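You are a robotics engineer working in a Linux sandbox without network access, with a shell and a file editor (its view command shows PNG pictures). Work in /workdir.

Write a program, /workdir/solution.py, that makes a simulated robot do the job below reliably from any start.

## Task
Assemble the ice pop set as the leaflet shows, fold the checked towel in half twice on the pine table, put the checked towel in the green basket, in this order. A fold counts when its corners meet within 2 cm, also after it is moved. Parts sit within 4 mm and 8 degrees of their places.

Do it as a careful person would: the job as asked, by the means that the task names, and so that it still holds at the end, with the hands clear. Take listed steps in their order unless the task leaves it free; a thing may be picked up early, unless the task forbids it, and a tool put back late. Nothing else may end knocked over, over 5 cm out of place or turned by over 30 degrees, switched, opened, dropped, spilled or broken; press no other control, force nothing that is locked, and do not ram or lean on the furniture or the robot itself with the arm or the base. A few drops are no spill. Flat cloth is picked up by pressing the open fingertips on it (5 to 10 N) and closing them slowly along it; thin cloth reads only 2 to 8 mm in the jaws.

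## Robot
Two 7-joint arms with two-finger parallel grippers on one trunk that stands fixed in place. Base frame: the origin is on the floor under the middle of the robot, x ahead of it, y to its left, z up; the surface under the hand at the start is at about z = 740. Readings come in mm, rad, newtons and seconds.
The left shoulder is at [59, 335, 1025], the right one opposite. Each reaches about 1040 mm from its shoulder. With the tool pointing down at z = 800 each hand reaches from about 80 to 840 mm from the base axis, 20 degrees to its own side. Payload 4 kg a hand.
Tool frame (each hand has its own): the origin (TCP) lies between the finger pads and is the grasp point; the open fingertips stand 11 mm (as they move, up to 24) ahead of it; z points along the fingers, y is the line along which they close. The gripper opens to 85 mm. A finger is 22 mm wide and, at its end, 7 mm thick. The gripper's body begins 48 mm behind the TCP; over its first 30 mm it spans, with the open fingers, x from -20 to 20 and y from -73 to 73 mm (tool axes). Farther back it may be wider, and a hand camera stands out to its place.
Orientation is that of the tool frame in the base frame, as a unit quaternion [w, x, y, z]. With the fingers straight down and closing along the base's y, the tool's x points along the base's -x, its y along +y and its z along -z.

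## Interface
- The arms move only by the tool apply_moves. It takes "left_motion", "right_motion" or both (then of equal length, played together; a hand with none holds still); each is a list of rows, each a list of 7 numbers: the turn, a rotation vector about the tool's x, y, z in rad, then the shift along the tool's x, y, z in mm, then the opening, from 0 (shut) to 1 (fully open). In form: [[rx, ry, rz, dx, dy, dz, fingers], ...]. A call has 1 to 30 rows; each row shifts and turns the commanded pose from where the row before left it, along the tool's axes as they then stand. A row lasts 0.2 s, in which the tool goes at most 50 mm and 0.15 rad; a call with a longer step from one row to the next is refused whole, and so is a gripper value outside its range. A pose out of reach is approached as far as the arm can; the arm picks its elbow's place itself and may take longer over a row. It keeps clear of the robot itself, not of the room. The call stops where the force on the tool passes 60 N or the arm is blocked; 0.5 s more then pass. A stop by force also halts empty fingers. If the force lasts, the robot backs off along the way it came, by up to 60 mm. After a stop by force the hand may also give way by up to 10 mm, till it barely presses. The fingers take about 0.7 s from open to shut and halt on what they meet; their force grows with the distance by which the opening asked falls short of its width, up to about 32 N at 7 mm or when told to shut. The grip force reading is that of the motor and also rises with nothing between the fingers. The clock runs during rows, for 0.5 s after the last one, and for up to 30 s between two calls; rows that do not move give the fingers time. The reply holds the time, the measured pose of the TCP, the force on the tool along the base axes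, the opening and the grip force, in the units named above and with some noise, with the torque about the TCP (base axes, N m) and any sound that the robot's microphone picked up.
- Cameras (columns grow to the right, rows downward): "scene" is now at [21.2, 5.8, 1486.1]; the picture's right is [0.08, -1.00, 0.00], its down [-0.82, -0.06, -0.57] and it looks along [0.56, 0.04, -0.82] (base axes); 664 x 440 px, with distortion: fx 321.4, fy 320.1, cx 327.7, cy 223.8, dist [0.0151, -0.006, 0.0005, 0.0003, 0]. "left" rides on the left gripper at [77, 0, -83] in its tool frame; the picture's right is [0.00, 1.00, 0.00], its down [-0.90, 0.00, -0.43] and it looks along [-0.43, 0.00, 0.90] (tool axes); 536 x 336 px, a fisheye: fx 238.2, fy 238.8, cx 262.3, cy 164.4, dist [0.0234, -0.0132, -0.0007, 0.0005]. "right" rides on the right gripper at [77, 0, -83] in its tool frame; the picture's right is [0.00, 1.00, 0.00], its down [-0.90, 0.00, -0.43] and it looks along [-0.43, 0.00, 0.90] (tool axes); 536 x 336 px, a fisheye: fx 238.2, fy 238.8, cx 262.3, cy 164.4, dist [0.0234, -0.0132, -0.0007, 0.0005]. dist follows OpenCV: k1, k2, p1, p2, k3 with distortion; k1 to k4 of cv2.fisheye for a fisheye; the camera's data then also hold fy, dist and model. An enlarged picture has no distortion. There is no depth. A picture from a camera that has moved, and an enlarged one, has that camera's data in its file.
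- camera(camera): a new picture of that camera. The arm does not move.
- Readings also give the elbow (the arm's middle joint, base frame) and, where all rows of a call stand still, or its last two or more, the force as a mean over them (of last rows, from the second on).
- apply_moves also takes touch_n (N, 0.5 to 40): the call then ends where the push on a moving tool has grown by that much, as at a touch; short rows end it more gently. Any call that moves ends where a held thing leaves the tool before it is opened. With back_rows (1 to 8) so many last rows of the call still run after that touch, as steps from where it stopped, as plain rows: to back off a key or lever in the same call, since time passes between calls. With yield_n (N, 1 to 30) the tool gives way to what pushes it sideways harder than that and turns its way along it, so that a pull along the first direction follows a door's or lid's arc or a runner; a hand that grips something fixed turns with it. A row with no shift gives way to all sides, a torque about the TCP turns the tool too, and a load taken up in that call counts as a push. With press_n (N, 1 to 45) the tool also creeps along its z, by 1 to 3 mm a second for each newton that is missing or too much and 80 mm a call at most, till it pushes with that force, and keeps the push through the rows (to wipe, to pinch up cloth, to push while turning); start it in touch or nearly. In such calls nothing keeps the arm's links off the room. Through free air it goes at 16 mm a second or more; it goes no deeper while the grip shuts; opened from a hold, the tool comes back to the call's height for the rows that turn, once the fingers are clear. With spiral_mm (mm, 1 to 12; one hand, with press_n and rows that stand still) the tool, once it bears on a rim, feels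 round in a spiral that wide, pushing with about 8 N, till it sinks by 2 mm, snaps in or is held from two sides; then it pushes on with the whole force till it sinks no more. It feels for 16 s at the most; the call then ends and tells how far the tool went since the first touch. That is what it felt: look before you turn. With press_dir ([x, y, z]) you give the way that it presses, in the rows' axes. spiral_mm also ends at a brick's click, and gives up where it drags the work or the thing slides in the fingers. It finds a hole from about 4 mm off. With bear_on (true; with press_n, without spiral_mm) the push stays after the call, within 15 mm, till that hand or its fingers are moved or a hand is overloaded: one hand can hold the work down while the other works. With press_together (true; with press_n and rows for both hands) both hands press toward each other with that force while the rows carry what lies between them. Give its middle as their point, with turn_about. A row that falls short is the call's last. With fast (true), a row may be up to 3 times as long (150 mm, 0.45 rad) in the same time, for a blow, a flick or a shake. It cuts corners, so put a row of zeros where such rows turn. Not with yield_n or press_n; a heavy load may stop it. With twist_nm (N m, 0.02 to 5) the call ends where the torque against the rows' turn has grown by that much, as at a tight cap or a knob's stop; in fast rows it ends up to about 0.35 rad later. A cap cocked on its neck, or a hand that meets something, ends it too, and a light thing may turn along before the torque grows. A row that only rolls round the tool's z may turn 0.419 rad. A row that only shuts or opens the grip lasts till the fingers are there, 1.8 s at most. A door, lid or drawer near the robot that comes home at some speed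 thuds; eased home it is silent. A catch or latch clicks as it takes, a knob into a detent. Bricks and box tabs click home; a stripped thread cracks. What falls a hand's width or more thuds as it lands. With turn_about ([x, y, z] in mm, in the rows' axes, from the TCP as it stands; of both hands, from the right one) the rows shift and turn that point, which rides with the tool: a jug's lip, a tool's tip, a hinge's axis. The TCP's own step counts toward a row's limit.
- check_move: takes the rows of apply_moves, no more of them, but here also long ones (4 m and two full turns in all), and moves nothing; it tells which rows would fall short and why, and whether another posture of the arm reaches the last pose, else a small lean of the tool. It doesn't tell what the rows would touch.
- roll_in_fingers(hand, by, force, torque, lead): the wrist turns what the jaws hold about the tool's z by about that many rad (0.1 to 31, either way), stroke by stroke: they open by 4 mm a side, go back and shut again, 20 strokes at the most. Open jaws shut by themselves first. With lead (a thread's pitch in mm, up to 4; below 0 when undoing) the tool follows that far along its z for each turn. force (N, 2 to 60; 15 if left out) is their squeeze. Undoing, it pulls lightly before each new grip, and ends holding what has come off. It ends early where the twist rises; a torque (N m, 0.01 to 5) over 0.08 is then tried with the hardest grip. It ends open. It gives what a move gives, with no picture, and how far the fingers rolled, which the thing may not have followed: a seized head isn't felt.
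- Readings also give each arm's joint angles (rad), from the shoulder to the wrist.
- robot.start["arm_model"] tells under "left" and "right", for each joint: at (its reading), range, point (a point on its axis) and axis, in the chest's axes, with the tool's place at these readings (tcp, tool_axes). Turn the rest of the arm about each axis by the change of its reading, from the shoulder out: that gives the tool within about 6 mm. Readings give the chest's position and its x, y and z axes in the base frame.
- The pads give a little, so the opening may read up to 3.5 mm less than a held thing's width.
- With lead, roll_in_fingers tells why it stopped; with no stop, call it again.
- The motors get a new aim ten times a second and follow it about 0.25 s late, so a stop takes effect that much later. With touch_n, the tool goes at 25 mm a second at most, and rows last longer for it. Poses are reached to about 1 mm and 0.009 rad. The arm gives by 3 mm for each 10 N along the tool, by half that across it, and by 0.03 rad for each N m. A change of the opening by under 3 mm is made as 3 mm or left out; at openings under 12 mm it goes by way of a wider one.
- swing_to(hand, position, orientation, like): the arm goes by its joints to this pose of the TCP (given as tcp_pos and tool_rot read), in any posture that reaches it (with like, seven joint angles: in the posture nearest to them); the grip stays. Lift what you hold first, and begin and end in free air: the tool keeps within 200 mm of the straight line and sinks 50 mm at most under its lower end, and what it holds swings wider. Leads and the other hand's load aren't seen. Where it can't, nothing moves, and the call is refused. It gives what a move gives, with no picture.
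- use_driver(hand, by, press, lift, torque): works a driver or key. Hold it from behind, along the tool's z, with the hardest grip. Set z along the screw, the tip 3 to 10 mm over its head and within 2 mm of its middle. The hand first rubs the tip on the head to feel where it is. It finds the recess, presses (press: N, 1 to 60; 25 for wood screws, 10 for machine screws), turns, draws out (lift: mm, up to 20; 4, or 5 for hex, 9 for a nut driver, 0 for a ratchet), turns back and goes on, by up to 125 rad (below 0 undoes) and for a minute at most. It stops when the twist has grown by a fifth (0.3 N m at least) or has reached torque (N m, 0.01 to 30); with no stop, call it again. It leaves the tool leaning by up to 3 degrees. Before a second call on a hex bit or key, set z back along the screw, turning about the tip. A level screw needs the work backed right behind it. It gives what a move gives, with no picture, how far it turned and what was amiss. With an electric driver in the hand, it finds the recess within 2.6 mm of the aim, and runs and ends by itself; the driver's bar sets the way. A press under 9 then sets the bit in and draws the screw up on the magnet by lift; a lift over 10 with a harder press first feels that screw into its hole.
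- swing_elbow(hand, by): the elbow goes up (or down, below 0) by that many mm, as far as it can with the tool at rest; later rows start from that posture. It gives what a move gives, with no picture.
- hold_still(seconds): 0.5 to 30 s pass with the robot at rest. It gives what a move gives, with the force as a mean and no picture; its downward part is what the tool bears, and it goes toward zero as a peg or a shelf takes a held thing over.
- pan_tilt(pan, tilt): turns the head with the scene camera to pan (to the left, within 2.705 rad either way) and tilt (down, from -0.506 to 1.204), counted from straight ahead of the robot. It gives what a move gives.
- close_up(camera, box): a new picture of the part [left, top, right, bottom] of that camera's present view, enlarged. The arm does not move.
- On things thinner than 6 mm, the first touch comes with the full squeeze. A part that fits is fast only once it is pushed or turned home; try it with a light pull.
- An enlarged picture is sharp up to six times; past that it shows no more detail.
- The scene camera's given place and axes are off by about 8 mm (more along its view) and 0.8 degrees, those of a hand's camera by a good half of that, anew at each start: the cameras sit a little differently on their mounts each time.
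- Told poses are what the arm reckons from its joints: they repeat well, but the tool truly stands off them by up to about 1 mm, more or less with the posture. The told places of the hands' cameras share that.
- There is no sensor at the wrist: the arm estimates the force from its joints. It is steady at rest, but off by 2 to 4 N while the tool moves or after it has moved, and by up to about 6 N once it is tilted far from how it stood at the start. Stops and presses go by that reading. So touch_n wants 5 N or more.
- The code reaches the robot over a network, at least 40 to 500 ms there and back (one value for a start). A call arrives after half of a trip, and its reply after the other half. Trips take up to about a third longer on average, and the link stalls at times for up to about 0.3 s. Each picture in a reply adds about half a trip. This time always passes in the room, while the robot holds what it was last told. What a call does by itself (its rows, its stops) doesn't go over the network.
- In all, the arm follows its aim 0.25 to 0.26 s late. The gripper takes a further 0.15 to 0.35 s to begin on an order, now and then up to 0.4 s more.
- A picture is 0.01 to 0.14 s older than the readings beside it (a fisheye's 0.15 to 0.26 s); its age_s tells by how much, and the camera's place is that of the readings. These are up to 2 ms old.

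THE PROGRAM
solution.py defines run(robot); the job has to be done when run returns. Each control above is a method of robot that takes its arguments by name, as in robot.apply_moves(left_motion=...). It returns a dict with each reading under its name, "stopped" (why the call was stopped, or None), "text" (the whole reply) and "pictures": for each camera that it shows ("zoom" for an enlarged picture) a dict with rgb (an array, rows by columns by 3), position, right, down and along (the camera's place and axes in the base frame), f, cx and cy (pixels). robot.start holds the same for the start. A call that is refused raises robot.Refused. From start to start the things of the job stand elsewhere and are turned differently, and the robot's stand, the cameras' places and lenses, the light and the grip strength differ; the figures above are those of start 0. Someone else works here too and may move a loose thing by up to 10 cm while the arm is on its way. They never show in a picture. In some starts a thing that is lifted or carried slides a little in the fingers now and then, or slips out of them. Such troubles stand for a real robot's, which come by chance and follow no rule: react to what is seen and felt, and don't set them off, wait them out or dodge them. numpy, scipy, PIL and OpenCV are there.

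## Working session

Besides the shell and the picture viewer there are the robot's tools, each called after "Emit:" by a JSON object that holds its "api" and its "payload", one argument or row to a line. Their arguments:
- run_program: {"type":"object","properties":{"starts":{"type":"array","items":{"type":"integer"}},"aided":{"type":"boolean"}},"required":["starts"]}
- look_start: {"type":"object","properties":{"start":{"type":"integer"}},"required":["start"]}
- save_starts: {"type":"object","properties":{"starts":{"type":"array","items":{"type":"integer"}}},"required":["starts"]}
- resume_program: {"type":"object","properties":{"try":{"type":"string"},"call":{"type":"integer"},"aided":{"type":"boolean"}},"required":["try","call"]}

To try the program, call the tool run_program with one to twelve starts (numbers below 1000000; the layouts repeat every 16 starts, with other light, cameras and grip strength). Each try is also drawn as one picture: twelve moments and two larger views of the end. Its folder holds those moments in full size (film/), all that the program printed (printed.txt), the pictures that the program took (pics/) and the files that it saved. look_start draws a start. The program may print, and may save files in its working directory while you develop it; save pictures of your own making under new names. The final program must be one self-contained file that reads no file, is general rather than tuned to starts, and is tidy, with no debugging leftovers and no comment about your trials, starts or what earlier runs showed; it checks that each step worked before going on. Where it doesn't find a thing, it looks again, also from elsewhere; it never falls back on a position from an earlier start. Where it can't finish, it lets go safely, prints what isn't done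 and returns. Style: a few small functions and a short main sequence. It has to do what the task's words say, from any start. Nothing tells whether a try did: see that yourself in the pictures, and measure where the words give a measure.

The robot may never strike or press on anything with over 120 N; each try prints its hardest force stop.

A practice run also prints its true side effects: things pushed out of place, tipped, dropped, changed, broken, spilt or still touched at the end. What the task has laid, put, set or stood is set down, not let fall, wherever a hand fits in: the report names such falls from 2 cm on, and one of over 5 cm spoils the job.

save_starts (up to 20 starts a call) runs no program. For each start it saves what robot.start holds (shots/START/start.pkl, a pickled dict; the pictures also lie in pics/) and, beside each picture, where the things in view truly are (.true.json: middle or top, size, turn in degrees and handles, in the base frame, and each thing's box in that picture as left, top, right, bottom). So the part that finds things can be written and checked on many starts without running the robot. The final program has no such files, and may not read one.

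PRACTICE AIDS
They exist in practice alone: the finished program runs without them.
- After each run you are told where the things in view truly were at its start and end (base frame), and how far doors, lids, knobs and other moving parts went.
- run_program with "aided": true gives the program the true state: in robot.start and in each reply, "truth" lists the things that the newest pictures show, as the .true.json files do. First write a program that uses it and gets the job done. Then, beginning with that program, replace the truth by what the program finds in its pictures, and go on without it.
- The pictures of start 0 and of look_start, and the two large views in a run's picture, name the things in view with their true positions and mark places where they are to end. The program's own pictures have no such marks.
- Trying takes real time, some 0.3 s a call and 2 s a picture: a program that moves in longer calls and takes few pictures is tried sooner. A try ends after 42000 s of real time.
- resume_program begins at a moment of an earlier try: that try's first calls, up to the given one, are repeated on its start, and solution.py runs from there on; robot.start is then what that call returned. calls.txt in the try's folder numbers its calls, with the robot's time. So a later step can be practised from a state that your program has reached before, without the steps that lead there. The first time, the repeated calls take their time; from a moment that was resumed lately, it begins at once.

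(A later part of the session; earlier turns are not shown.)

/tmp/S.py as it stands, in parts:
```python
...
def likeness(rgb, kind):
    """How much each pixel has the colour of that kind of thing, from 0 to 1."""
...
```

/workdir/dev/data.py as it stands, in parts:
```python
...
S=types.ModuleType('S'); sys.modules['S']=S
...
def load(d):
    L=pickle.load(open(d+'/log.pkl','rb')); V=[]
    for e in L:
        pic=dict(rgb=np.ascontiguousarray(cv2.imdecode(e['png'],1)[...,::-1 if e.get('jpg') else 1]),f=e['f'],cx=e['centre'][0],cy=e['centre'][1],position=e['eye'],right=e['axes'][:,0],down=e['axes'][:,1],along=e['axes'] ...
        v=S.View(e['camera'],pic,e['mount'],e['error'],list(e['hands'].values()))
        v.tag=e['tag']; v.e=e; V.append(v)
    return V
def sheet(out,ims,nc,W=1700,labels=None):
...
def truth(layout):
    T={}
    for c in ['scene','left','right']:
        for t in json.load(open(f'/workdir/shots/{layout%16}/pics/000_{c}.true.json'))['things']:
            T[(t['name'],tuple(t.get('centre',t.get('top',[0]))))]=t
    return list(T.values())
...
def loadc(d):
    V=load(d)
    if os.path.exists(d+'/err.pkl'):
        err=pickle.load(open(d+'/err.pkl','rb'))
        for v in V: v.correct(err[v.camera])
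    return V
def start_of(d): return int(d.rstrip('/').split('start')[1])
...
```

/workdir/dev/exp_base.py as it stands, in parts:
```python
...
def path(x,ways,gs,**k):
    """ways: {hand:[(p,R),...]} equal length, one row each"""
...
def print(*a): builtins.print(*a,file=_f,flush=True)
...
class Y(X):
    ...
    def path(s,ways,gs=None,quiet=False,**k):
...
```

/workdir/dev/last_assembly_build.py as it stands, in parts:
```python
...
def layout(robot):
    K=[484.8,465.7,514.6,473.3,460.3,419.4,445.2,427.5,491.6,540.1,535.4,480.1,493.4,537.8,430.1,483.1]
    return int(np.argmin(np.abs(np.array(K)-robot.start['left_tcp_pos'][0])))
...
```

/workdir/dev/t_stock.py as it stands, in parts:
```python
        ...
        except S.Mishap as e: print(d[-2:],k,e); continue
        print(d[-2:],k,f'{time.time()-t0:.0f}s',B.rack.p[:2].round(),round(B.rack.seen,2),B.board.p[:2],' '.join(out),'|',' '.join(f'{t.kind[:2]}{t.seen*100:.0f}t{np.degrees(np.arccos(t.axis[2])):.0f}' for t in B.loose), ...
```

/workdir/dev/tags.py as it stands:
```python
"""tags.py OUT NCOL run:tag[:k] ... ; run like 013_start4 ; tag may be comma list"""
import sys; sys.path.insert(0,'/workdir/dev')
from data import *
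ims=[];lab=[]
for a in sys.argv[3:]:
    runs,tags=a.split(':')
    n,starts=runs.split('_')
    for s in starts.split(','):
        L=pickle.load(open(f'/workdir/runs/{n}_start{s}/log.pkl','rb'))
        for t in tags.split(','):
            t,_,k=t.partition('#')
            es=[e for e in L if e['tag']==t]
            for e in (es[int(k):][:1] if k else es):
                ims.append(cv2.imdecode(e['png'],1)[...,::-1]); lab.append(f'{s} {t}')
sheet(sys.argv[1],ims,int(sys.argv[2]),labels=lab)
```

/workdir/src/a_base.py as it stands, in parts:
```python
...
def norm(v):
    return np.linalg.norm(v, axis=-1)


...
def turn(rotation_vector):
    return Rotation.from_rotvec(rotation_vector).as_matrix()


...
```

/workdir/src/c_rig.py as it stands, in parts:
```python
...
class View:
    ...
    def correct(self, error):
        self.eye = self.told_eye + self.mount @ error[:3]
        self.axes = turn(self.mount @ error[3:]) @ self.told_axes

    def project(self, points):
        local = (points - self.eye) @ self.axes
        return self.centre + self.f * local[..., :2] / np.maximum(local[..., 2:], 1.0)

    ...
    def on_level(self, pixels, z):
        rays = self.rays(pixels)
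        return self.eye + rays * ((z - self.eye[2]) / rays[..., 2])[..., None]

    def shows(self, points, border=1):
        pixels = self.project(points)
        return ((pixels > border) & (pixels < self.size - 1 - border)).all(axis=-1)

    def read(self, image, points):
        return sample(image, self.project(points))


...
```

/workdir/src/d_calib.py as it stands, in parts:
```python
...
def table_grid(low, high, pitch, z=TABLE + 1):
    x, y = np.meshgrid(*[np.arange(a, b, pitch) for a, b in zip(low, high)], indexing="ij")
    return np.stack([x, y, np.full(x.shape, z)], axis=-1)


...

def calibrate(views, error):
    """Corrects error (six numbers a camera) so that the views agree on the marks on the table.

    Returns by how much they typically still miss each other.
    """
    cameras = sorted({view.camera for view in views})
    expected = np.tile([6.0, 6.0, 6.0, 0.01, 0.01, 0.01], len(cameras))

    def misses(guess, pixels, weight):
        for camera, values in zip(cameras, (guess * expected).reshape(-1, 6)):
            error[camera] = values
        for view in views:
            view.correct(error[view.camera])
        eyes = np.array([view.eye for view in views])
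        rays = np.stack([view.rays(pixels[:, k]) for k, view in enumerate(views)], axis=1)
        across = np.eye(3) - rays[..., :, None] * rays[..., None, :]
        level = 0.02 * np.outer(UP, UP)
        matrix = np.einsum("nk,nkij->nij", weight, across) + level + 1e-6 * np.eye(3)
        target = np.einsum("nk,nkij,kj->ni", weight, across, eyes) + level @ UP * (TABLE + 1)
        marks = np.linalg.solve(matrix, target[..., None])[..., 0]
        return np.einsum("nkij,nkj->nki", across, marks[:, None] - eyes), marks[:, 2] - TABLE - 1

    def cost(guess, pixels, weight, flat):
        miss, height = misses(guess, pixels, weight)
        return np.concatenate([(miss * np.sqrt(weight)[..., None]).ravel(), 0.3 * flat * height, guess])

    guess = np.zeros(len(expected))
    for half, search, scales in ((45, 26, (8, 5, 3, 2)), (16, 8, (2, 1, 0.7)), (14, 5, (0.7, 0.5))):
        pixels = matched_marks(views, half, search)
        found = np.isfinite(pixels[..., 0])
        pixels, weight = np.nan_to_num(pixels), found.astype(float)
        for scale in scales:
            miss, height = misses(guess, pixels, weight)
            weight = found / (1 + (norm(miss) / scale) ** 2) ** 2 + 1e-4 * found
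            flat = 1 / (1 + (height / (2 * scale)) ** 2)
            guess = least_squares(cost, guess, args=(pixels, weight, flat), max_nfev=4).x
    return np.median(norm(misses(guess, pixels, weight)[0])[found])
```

```bash
cd /workdir && cat > dev/rel.py <<'E'
"""rel.py RUN [starts]: own corners as (across, outward, z): 1-2 and 0-3 while a strip, 1,2,3 from 0 once folded"""
import sys; sys.path.insert(0,'/workdir/dev')
from data import *
import glob
run=sys.argv[1]
for d in sorted(glob.glob(f'/workdir/runs/{run}_start*'),key=start_of):
    s=start_of(d)
    if len(sys.argv)>2 and str(s) not in sys.argv[2].split(',') or not os.path.exists(d+'/log.pkl'): continue
    L=pickle.load(open(d+'/log.pkl','rb')); out=[]; last=None
    for e in L:
        t=[t for t in e['truth'] or [] if t['name']=='checked towel']
        if not t or e['tag'] not in ('see_towel','flat','fold_crosswise'): continue
        C=np.array(t[0]['own_corners']); R=np.eye(3)
        if t[0].get('lies_open',0)>.8 or (last is not None and abs(C-last).max()<3): continue
        last=C
        if C[0,0]>620:
            a=np.radians([t for t in truth(s) if t['name']=='towel basket'][0]['yaw']+90); R=S.turn(S.UP*a)
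        C=C@R*[1,-1,1]; f=lambda v:','.join(str(int(round(x))) for x in v)
        big=max(S.norm(a-b) for a in C for b in C)
        if big<150: out.append(f"{e['tag'][:4]} "+' '.join(f(C[k]-C[0]) for k in (1,2,3))+f" [{big:.0f}]")
        elif e['tag']=='fold_crosswise': out.append(f"B {f(C[3]-C[0])}")
        else: out.append(f"{e['tag'][:4]} {f(C[1]-C[2])}"+(f" ({f(C[3]-C[0])})" if not out else ''))
    print(s,open(d+'/out.txt').readline().strip()[:40],'|',' | '.join(out))
E
python3 dev/rel.py 016; python3 - <<'E'
import pickle,glob,numpy as np
np.set_printoptions(suppress=True,precision=3,linewidth=200)
for d in sorted(glob.glob('/workdir/runs/016*/err.pkl')):
    e=pickle.load(open(d,'rb')); print(d[-16:-8],*[f"{k[0]} {v[:3].round(1)} {np.degrees(v[3:]).round(2)}" for k,v in e.items()])
E
python3 dev/tags.py m.png 5 016_64,65,75:see_towel#1,see_towel#3,fold_crosswise,release#0,see_towel#9 016_77:see_towel#1,see_towel#3,first_survey#0,first_survey#1,first_survey#5
```

```text
64 TAUT 462 GRIP 70 J | see_ -4,-3,5 (3,2,-2) | see_ -5,-1,14 | flat -5,-3,9 | B -4,-6,1 | see_ -7,-1,8 0,11,0 -4,-7,1 [18] | see_ -7,-1,7 0,11,0 -5,-7,1 [19] | see_ -7,-1,7 0,10,-1 -5,-7,1 [18] | see_ -8,-3,8 -1,10,0 -5,-8,1 [18]
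65 TAUT 452 GRIP 70 J | see_ -3,-4,5 (2,3,-2) | see_ -3,-1,14 | flat -3,-4,9 | B -2,-7,1 | see_ -4,-2,8 0,8,0 -3,-7,1 [15] | see_ -4,-2,7 1,8,0 -2,-7,1 [15] | see_ -5,-2,7 0,8,0 -3,-7,1 [15] | see_ -7,-4,6 -1,7,0 -5,-6,1 [14]
66 TAUT 462 GRIP 70 ramp | see_ -5,-3,6 (3,4,-2) | see_ -5,0,13 | flat -6,-3,10 | B 1,-5,2 | see_ -15,-95,5 -12,-77,2 1,-5,2 [96] | see_ -26,-106,1 -14,-77,0 1,-5,2 [109] | see_ -28,-107,9 -14,-75,8 1,-3,5 [111] | see_ -32,-109,8 -14,-74,7 1,-4,5 [114] | see_ -33,-109,7 -11,-73,7 1,-4,5 [114] | see_ -38,-107,2 -4,-71,3 1,-4,2 [114] | see_ -26,-107,9 4,-69,11 1,-2,5 [110]
74 TAUT 452 GRIP 60 J | see_ -2,-5,6 (3,2,-2) | see_ -3,-1,15 | flat -3,-4,11 | B -3,-8,1 | see_ -6,-4,9 -1,7,0 -3,-8,2 [15] | see_ -5,-4,9 -1,7,0 -2,-8,2 [15] | see_ -5,-5,9 -1,7,0 -2,-8,2 [16] | see_ -6,-10,8 0,3,2 -1,-7,1 [15]
75 TAUT 462 GRIP 70 ramp | see_ -2,-3,7 (3,0,-2) | see_ -2,1,17 | flat -2,-1,13 | B -2,-6,1 | see_ -3,1,11 3,12,0 -2,-6,2 [19] | see_ -2,1,11 3,12,0 -2,-6,2 [19] | see_ -3,1,10 3,10,-3 -2,-6,2 [17] | see_ -5,-3,11 3,12,0 -3,-4,1 [20]
77 TAUT 462 GRIP 70 J | see_ -292,90,3 (-6,21,0)
78 TAUT 462 GRIP 60 J | see_ -6,-2,5 (5,2,-2) | see_ -5,0,14 | flat -6,-3,9 | B -2,-5,1 | see_ -6,3,7 1,11,0 -2,-5,1 [16] | see_ -6,3,7 1,11,0 -2,-5,1 [16] | see_ -5,3,7 1,11,-2 -1,-5,1 [16] | see_ -7,-1,7 1,9,0 -3,-7,1 [16]
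79 TAUT 452 GRIP 70 J | see_ -2,-4,6 (2,1,-2) | see_ -2,-1,17 | flat -2,-3,12 | B -2,-7,1 | see_ -7,-8,9 -3,4,2 -2,-8,1 [14] | see_ -7,-7,9 -3,4,2 -2,-7,1 [14] | see_ -7,-8,9 -3,3,2 -2,-8,1 [14] | see_ -12,-14,8 -4,0,1 -4,-9,1 [20]
_start64 s [-3.4 -4.3  3.8] [-0.36  0.89 -0.92] r [-1.3 -0.9 -9.2] [ 0.   -0.06 -0.69] l [3.  2.3 2.7] [ 0.13 -0.29  0.15]
_start65 s [ 2.5  2.5 -7.1] [0.69 0.61 0.05] r [1.6 1.8 4.6] [0.19 0.07 0.11] l [ 1.2 -5.8  2.7] [-0.13 -0.17  0.39]
_start66 s [-5.2  2.2 12.6] [-0.58 -0.28  0.18] r [-1.3 -2.2  2.9] [ 0.03 -0.03 -0.27] l [-2.1 -0.6 -3.2] [0.4  0.19 0.23]
_start74 s [-4.   2.  16.5] [-0.66 -0.54 -0.5 ] r [ 0.2  5.8 -0.1] [-0.22  0.    0.14] l [-0.3  1.  -6.5] [-0.02 -0.02  0.05]
_start75 s [10.5 -0.3 -2. ] [ 0.76 -0.09  0.33] r [-1.3  1.3 -0.1] [ 0.68  0.35 -0.31] l [ 0.8 -1.3 -5.8] [ 0.09 -0.19  0.05]
_start77 s [  4.8 -27.1   2.5] [ 0.17 -0.27  0.93] r [ 3.6 -3.4  4.4] [ 0.33  0.04 -0.05] l [-2.1  3.5 -2.9] [-0.02 -0.29 -0.05]
_start78 s [  0.8  -4.4 -17.9] [-0.03  0.41  0.38] r [ 0.7 -1.1 -1.2] [-0.06  0.02  0.27] l [2.5 7.5 0.2] [ 0.04  0.18 -0.01]
_start79 s [6.9 1.2 5.7] [-0.22 -0.28 -0.22] r [ 3.8 -1.5 -1.9] [-0.13 -0.59 -0.03] l [-4.1 -2.8 -4.4] [-0.05 -0.3  -0.54]
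```

View /workdir/pics/m.png

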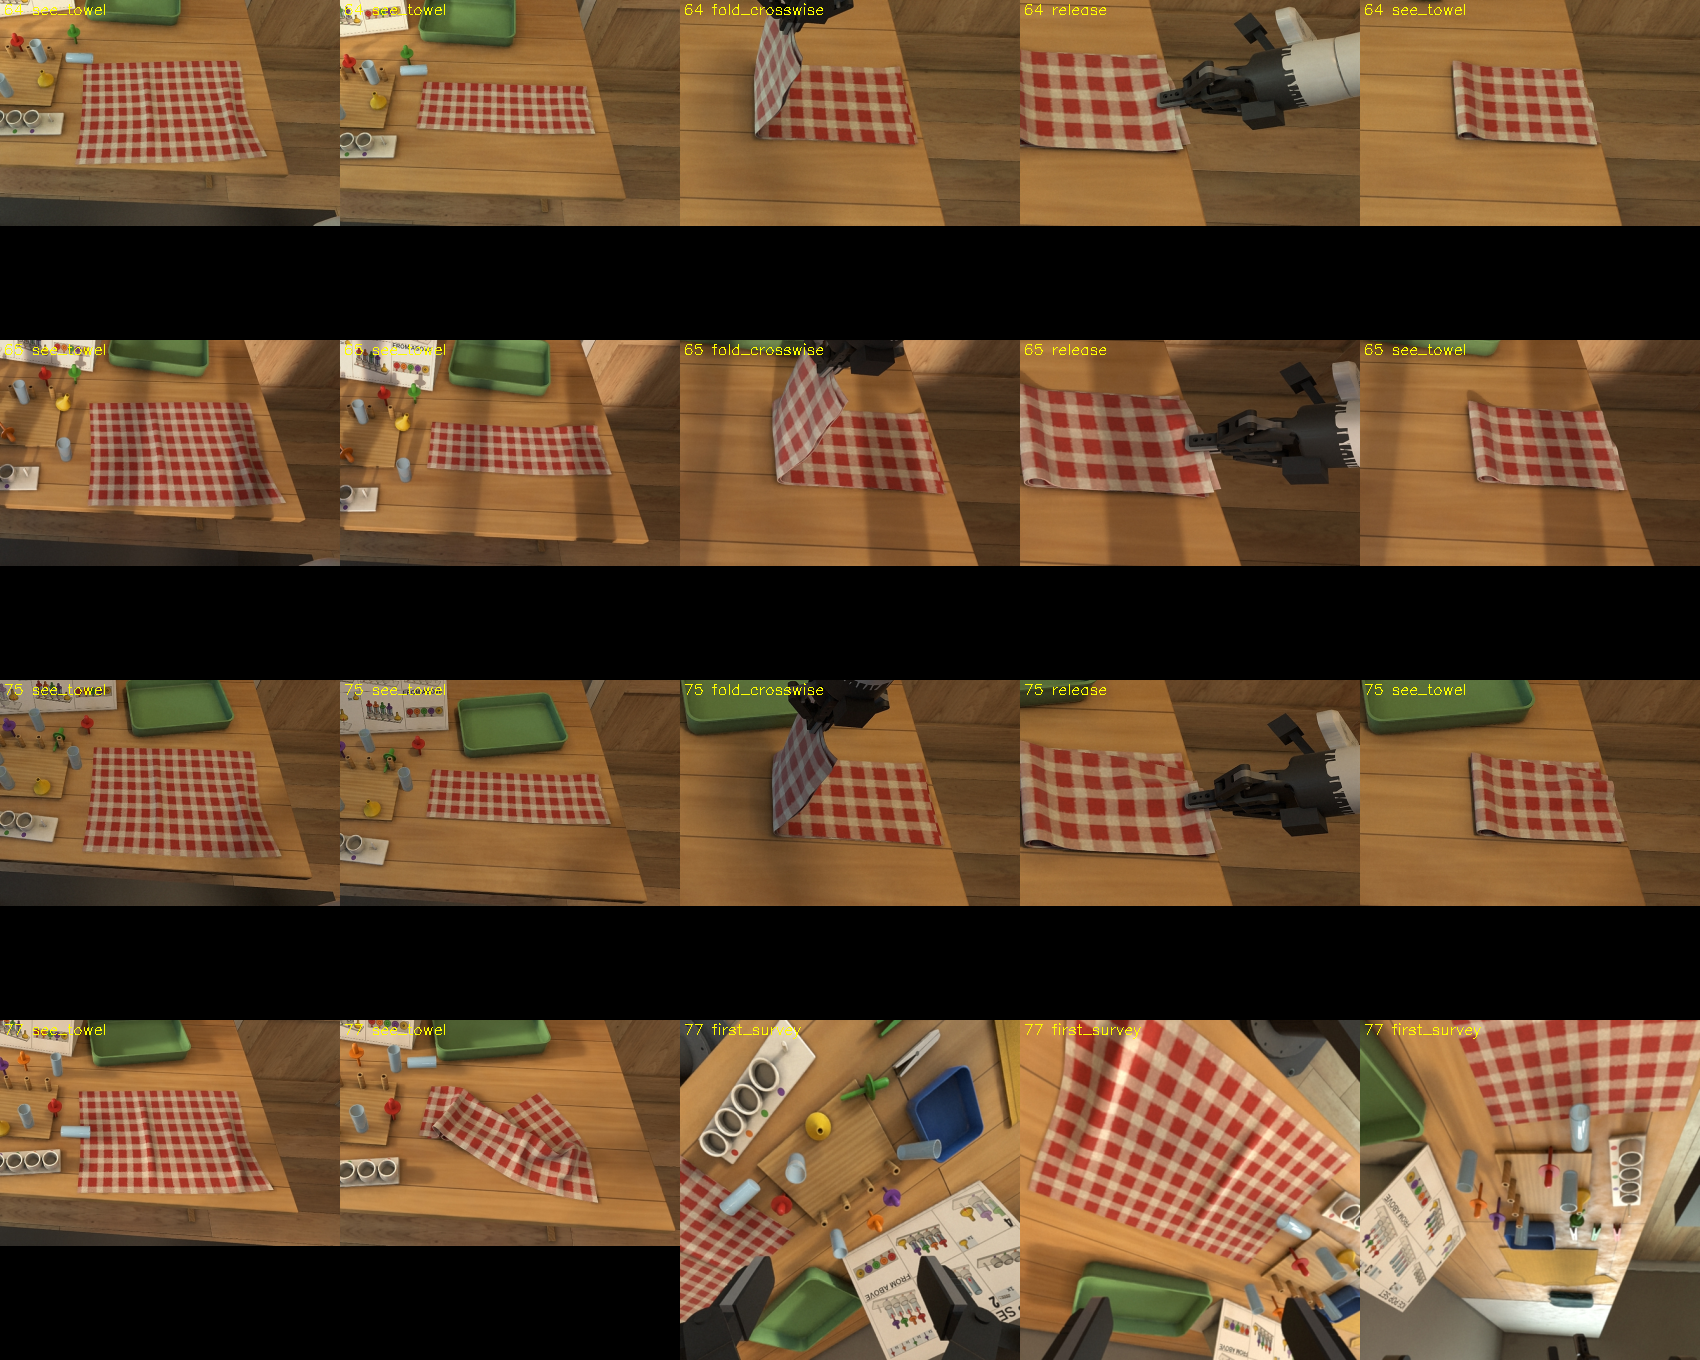

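```bash
cd /workdir
python3 - <<'E'
p='/workdir/src/d_calib.py'; s=open(p).read()
s=s.replace('''def calibrate(views, error):''','''def head_offset(views):
    """The shift that lays the towel's outline in the head's pictures on that in the hands' pictures.

    Its checks repeat, so marks on them could be matched a whole check off.
    """
    grid, plans = table_grid((100, -680), (800, 300), 4), []
    for group in ([v for v in views if v.camera != "scene"], [v for v in views if v.camera == "scene"]):
        red = sum(view.read(view.likeness("towel"), grid) * view.shows(grid) for view in group)
        plans.append(ndimage.uniform_filter(red / np.maximum(sum(view.shows(grid) for view in group), 1), 10))
    score = cv2.matchTemplate(np.float32(plans[0]), np.float32(plans[1][16:-16, 16:-16]), cv2.TM_CCOEFF_NORMED)
    return 4.0 * (np.array(np.unravel_index(score.argmax(), score.shape)) - 16)


def calibrate(views, error):''')
open(p,'w').write(s)
E
cat > dev/t_seed.py <<'E'
import sys; sys.path.insert(0,'dev')
from data import *
out=[]
for d in sorted(glob.glob('runs/01[1-6]_start*')):
    if not os.path.exists(d+'/err.pkl'): continue
    V=load(d)[:14]; V=[v for v in V if v.tag in('first_survey','survey')]
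    err=pickle.load(open(d+'/err.pkl','rb'))
    for v in V: v.correct(np.zeros(6))
    o=S.head_offset(V)
    sv=[v for v in V if v.camera=='scene'][0]; px=sv.project(S.TOWEL_AREA); sv.correct(err['scene']); t=(sv.on_level(px,740)-S.TOWEL_AREA)[:2]
    out.append(f"{d[5:8]}_{start_of(d)} {o[0]:.0f},{o[1]:.0f}/{t[0]:.0f},{t[1]:.0f}"+(' !!' if abs(o-t).max()>10 else ''))
print(' | '.join(out))
E
python3 dev/t_seed.py
```

```text
Traceback (most recent call last):
  File "/workdir/dev/t_seed.py", line 9, in <module>
    o=S.head_offset(V)
  File "/tmp/S.py", line 371, in head_offset
    score = cv2.matchTemplate(np.float32(plans[0]), np.float32(plans[1][16:-16, 16:-16]), cv2.TM_CCOEFF_NORMED)
                                                               ~~~~~~~~^^^^^^^^^^^^^^^^
IndexError: too many indices for array: array is 0-dimensional, but 2 were indexed
```

```bash
cd /workdir && sed -i "s/V=load(d)\[:14\]; V=\[v for v in V if v.tag in('first_survey','survey')\]/V=load(d)[:14]\n    if len(V)<14: continue/" dev/t_seed.py && python3 dev/t_seed.py
```

```text
011_32 4,16/1,14 | 011_35 -4,-8/-2,-7 | 011_36 16,0/14,0 | 011_39 -4,-4/-3,-3 | 011_41 -4,8/0,9 | 011_45 -4,-16/-5,-13 | 012_33 -12,0/-9,3 | 012_34 -8,28/-5,11 !! | 012_37 12,-4/15,-4 | 012_38 8,-16/12,-14 | 012_40 0,0/2,2 | 012_42 16,4/18,5 | 012_43 -12,-12/-12,-10 | 012_44 16,-12/17,-13 | 012_46 4,-8/4,-9 | 012_47 12,4/13,11 | 012_51 -8,12/-4,8 | 012_61 -8,4/-5,-0 | 015_0 -4,-12/-5,-9 | 015_1 0,0/1,3 | 015_10 -4,0/-3,-6 | 015_11 0,-8/-2,-8 | 015_15 0,0/2,-4 | 015_2 -16,-4/-11,-1 | 015_3 0,16/-1,11 | 015_4 20,8/19,7 | 015_5 8,12/4,13 | 015_6 -16,16/-14,15 | 015_7 0,12/-1,13 | 015_9 0,0/2,1 | 016_64 -16,-16/-19,-15 | 016_65 -12,12/-13,15 | 016_66 8,-8/9,-8 | 016_74 12,-16/15,-16 | 016_75 12,12/11,13 | 016_77 8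,24/13,-19 !! | 016_78 -20,4/-15,3 | 016_79 12,0/15,-5
```

```bash
cd /workdir && python3 - <<'E'
p='/workdir/src/d_calib.py'; s=open(p).read()
s=s.replace('''    guess = np.zeros(len(expected))
''','''    def apply(guess):
        error.update(zip(cameras, (guess * expected).reshape(-1, 6)))
        for view in views:
            view.correct(error[view.camera])

    guess = np.zeros(len(expected))
''') if False else s
s=s.replace('''    def misses(guess, pixels, weight):
        for camera, values in zip(cameras, (guess * expected).reshape(-1, 6)):
            error[camera] = values
        for view in views:
            view.correct(error[view.camera])
''','''    def adopt(guess):
        error.update(zip(cameras, (guess * expected).reshape(-1, 6)))
        for view in views:
            view.correct(error[view.camera])

    def misses(guess, pixels, weight):
        adopt(guess)
''')
s=s.replace('''    guess = np.zeros(len(expected))
''','''    guess = np.zeros(len(expected))
    adopt(guess)
    guess.reshape(-1, 6)[cameras.index("scene"), :2] = head_offset(views) / expected[:2]
    adopt(guess)
''')
open(p,'w').write(s)
E
cat > dev/t_seed2.py <<'E'
import sys,time; sys.path.insert(0,'dev')
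from data import *
for d in sys.argv[1:]:
    d='runs/'+d.replace('_','_start')
    V=load(d)[:14]; V=V[1:]; old=pickle.load(open(d+'/err.pkl','rb')); err={}
    t0=time.time(); m=S.calibrate(V,err); print(d,round(m,2),f'{time.time()-t0:.0f}s')
    for n,e in(('old',old),('new',err)):
        print('  ',n,*[f"{k[0]} {e[k][:3].round(1)} {np.degrees(e[k][3:]).round(2)}" for k in sorted(e)])
E
python3 dev/t_seed2.py 012_34 016_77 016_74 012_44; grep -v '^  ' runs/012_start34/out.txt | cut -c1-200 | head -50
```

```text
runs/012_start34 0.3 10s
   old l [-4.1 -2.3 -9.9] [ 0.25  0.03 -0.12] r [ 3.2 -0.  -2. ] [ 0.33 -0.32 -0.06] s [-1.9 -0.1 -6.8] [ 0.73 -0.16 -0.07]
   new l [ -4.1  -2.3 -10. ] [ 0.26  0.03 -0.12] r [ 3.2 -0.1 -2.1] [ 0.32 -0.32 -0.06] s [-1.9 -0.2 -6.7] [ 0.74 -0.15 -0.06]
runs/016_start77 0.2 10s
   old l [-2.1  3.5 -2.9] [-0.02 -0.29 -0.05] r [ 3.6 -3.4  4.4] [ 0.33  0.04 -0.05] s [  4.8 -27.1   2.5] [ 0.17 -0.27  0.93]
   new l [-2.1  3.6 -2.9] [-0.02 -0.29 -0.05] r [ 3.6 -3.4  4.4] [ 0.33  0.04 -0.06] s [0.7 6.7 0.7] [ 0.47 -0.42  1.07]
runs/016_start74 0.37 11s
   old l [-0.3  1.  -6.5] [-0.02 -0.02  0.05] r [ 0.2  5.8 -0.1] [-0.22  0.    0.14] s [-4.   2.  16.5] [-0.66 -0.54 -0.5 ]
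   new l [-0.3  1.1 -6.5] [-0.02 -0.02  0.05] r [ 0.   5.8 -0.2] [-0.22  0.02  0.15] s [-4.1  2.  16.3] [-0.66 -0.56 -0.5 ]
runs/012_start44 0.37 11s
   old l [ 5.8  1.8 -2.3] [ 0.26 -0.35  0.18] r [-2.1  6.1 -0.3] [ 0.13  0.32 -0.01] s [ 5.8  0.5 10.6] [-0.67 -0.22 -0.11]
   new l [ 5.8  1.9 -2.4] [ 0.26 -0.35  0.18] r [-2.   6.1 -0.3] [ 0.13  0.31 -0.01] s [ 5.7  0.7 10.6] [-0.68 -0.23 -0.11]
63 #14 calibrate 0.30
63 #14 is_seated False mol 409,131,791 t3 s15 e-162.8,-37.5,0.9 T0 dev 3.0
63 #14 is_seated False mol 411,175,787 t4 s16 e-160.6,7.1,-2.5 T0 dev 2.0
63 #14 take_stock filled [] rac 404,127,740 t0 s76 e-2.4,1.3,0.5 T0 | red 551,25,785 t0 s71 e-1.0,0.3,1.3 T0 | ora 730,180,784 t1 s78 e-0.2,0.7,0.4 T0 | gre 604,91,771 t90 s80 e-0.9,0.8,1.6 T90 | pur 
92 #17 measure mol 571,167,790 t0 s66 e-0.8,-0.6,0.3 T0 66/52
100 #17 pick_up True mold seat 3 c0.0 1>0 w33:32.3 g17.3
104 #23 measure mol 493,84,918 t1 s60 e-1.4,-1.8,0.3 T1 60/60/60/22/60/60
104 #23 held_part slid [-1.   -0.53 -0.77] [ 0. -2. -0.]
110 #23 lower True d[-0.63 -0.48  0.19] F[-0.1  0.   6.1]
113 #23 put_down rac 405,126,740 t0 s57 e-1.2,-0.1,0.5 T0
113 #26 is_seated True mol 409,83,789 t2 s51 e0.4,-0.8,0.9 T0 dev 1.2
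121 #29 measure mol 749,244,780 t1 s69 e-1.2,-0.2,0.1 T0 69/52
129 #29 pick_up True mold seat 2 c0.3 12>12 w33:32.8 g17.4
134 #35 measure mol 496,128,918 t2 s54 e-0.5,-2.4,0.1 T1 54/28/54/23/54/54
134 #35 held_part slid [-2.05 -0.84 -1.11] [ 0. -2.  0.]
140 #35 lower True d[-0.33 -0.96 -0.78] F[2.  0.3 2.1]
143 #35 put_down rac 405,126,740 t0 s58 e-0.2,-1.1,0.5 T0
143 #38 is_seated True mol 410,129,789 t1 s43 e-0.9,-1.7,0.6 T0 dev 0.9
151 #41 measure mol 718,-18,779 t1 s73 e-0.8,-0.7,-0.5 T0 73/55
158 #41 pick_up True mold seat 1 c0.7 25>24 w33:33.2 g17.9
163 #47 measure mol 497,175,921 t2 s60 e-0.6,-1.9,0.2 T1 60/33/59/22/59/25
163 #47 held_part slid [-0.4  -0.64 -2.37] [-1. -0. -1.]
169 #47 lower True d[ 0.2  -0.58  0.32] F[ 0.5 -0.2  4.8]
173 #47 put_down rac 404,127,740 t0 s64 e-0.6,-0.4,0.5 T0
173 #50 is_seated True mol 412,177,788 t2 s38 e-1.5,-0.4,-0.1 T0 dev 0.4
180 #53 measure mol 780,120,780 t1 s68 e-1.0,-0.5,-0.1 T0 68/52
188 #53 pick_up True mold seat 0 c0.6 24>24 w33:33.2 g18.5
193 #59 measure mol 499,222,920 t1 s70 e-0.8,-1.3,0.2 T0 70/70/70/27/70/71
193 #59 held_part slid [-0.83  0.39 -1.83] [-1. -1. -0.]
199 #59 lower True d[-0.26 -0.32 -0.31] F[ 0.4 -0.4  3.4]
202 #59 put_down rac 404,127,740 t0 s64 e-0.6,-0.2,0.5 T0
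202 #62 is_seated True mol 413,220,789 t5 s31 e-1.8,-4.1,1.1 T0 dev 3.0
209 #65 measure red 551,24,784 t0 s83 e-0.7,-0.6,0.3 T0 83
216 #65 pick_up True red seat 4 c0.0 0>0 w14:14.5 g19.1
220 #71 measure red 500,222,914 t0 s78 e-0.8,-1.9,1.0 T0 78/33/78/33/78/47
220 #71 held_part slid [ 0.26 -1.09 -1.71] [-0. -0.  0.]
227 #71 lower True d[ 0.14  0.33 -0.13] F[-0.2  0.9  4.4]
230 #71 put_down rac 404,127,740 t0 s59 e-0.6,0.1,0.5 T0
230 #74 is_seated True red 414,223,819 t0 s68 e-0.8,-0.9,1.1 T0 dev 0.7
236 #77 measure ora 729,178,784 t1 s81 e-0.8,-0.6,0.4 T0 81
244 #77 pick_up True orange seat 5 c0.3 13>12 w14:14.5 g22.1
248 #83 measure ora 497,177,914 t1 s72 e-1.0,-1.8,-0.1 T1 72/40/72/33/72/41
248 #83 held_part slid [ 0.7  -0.18 -1.9 ] [-0.  0. -0.]
254 #83 lower True d[ 0.11  0.11 -1.13] F[ 0.7 -0.2  3. ]
257 #83 put_down rac 404,127,740 t0 s65 e-0.6,-0.4,0.5 T0
257 #86 is_seated True ora 415,177,818 t5 s64 e2.0,-1.2,0.4 T0 dev 2.8
268 #89 measure gre 604,89,770 t90 s75 e-1.2,-0.8,1.0 T90 75
276 #89 pick_up True green seat 6 c2.8 43>48 w14:14.5 g17.8
282 #95 measure gre 494,131,916 t1 s65 e-0.2,2.7,1.5 T0 65/63/66/64/66/28
282 #95 held_part slid [ 1.76 -1.79 -0.98] [ 0.  1. -0.]
```

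```bash
cd /workdir && cat > dev/t_seed.py <<'E'
import sys; sys.path.insert(0,'dev')
from data import *
out=[]
for d in sorted(glob.glob('runs/01[1-6]_start*')):
    if not os.path.exists(d+'/err.pkl'): continue
    V=loadc(d)[:14]
    if len(V)<14: continue
    o=S.head_offset(V[1:]); out.append(f"{start_of(d)} {o[0]:.0f},{o[1]:.0f}")
    if start_of(d)==34:
        grid=S.table_grid((100,-680),(800,300),4)
        sheet('m.png',[(v.read(v.likeness('towel'),grid)*.8+.2)[::-1,::-1]*v.shows(grid)[::-1,::-1] for v in V[1:]],5,W=1300,labels=[v.camera for v in V[1:]])
print(' | '.join(out))
E
python3 dev/t_seed.py
```

```text
32 0,0 | 35 0,0 | 36 0,0 | 39 0,0 | 41 0,0 | 45 0,0 | 33 0,0 | 34 0,4 | 37 0,0 | 38 0,0 | 40 0,0 | 42 0,0 | 43 0,0 | 44 0,0 | 46 0,0 | 47 0,0 | 51 0,0 | 61 0,0 | 0 0,0 | 1 0,0 | 10 0,0 | 11 0,0 | 15 -4,0 | 2 -4,4 | 3 0,0 | 4 0,0 | 5 0,0 | 6 0,0 | 7 0,0 | 9 0,0 | 64 0,0 | 65 0,0 | 66 -4,4 | 74 0,0 | 75 0,0 | 77 -4,40 | 78 0,0 | 79 0,0
```

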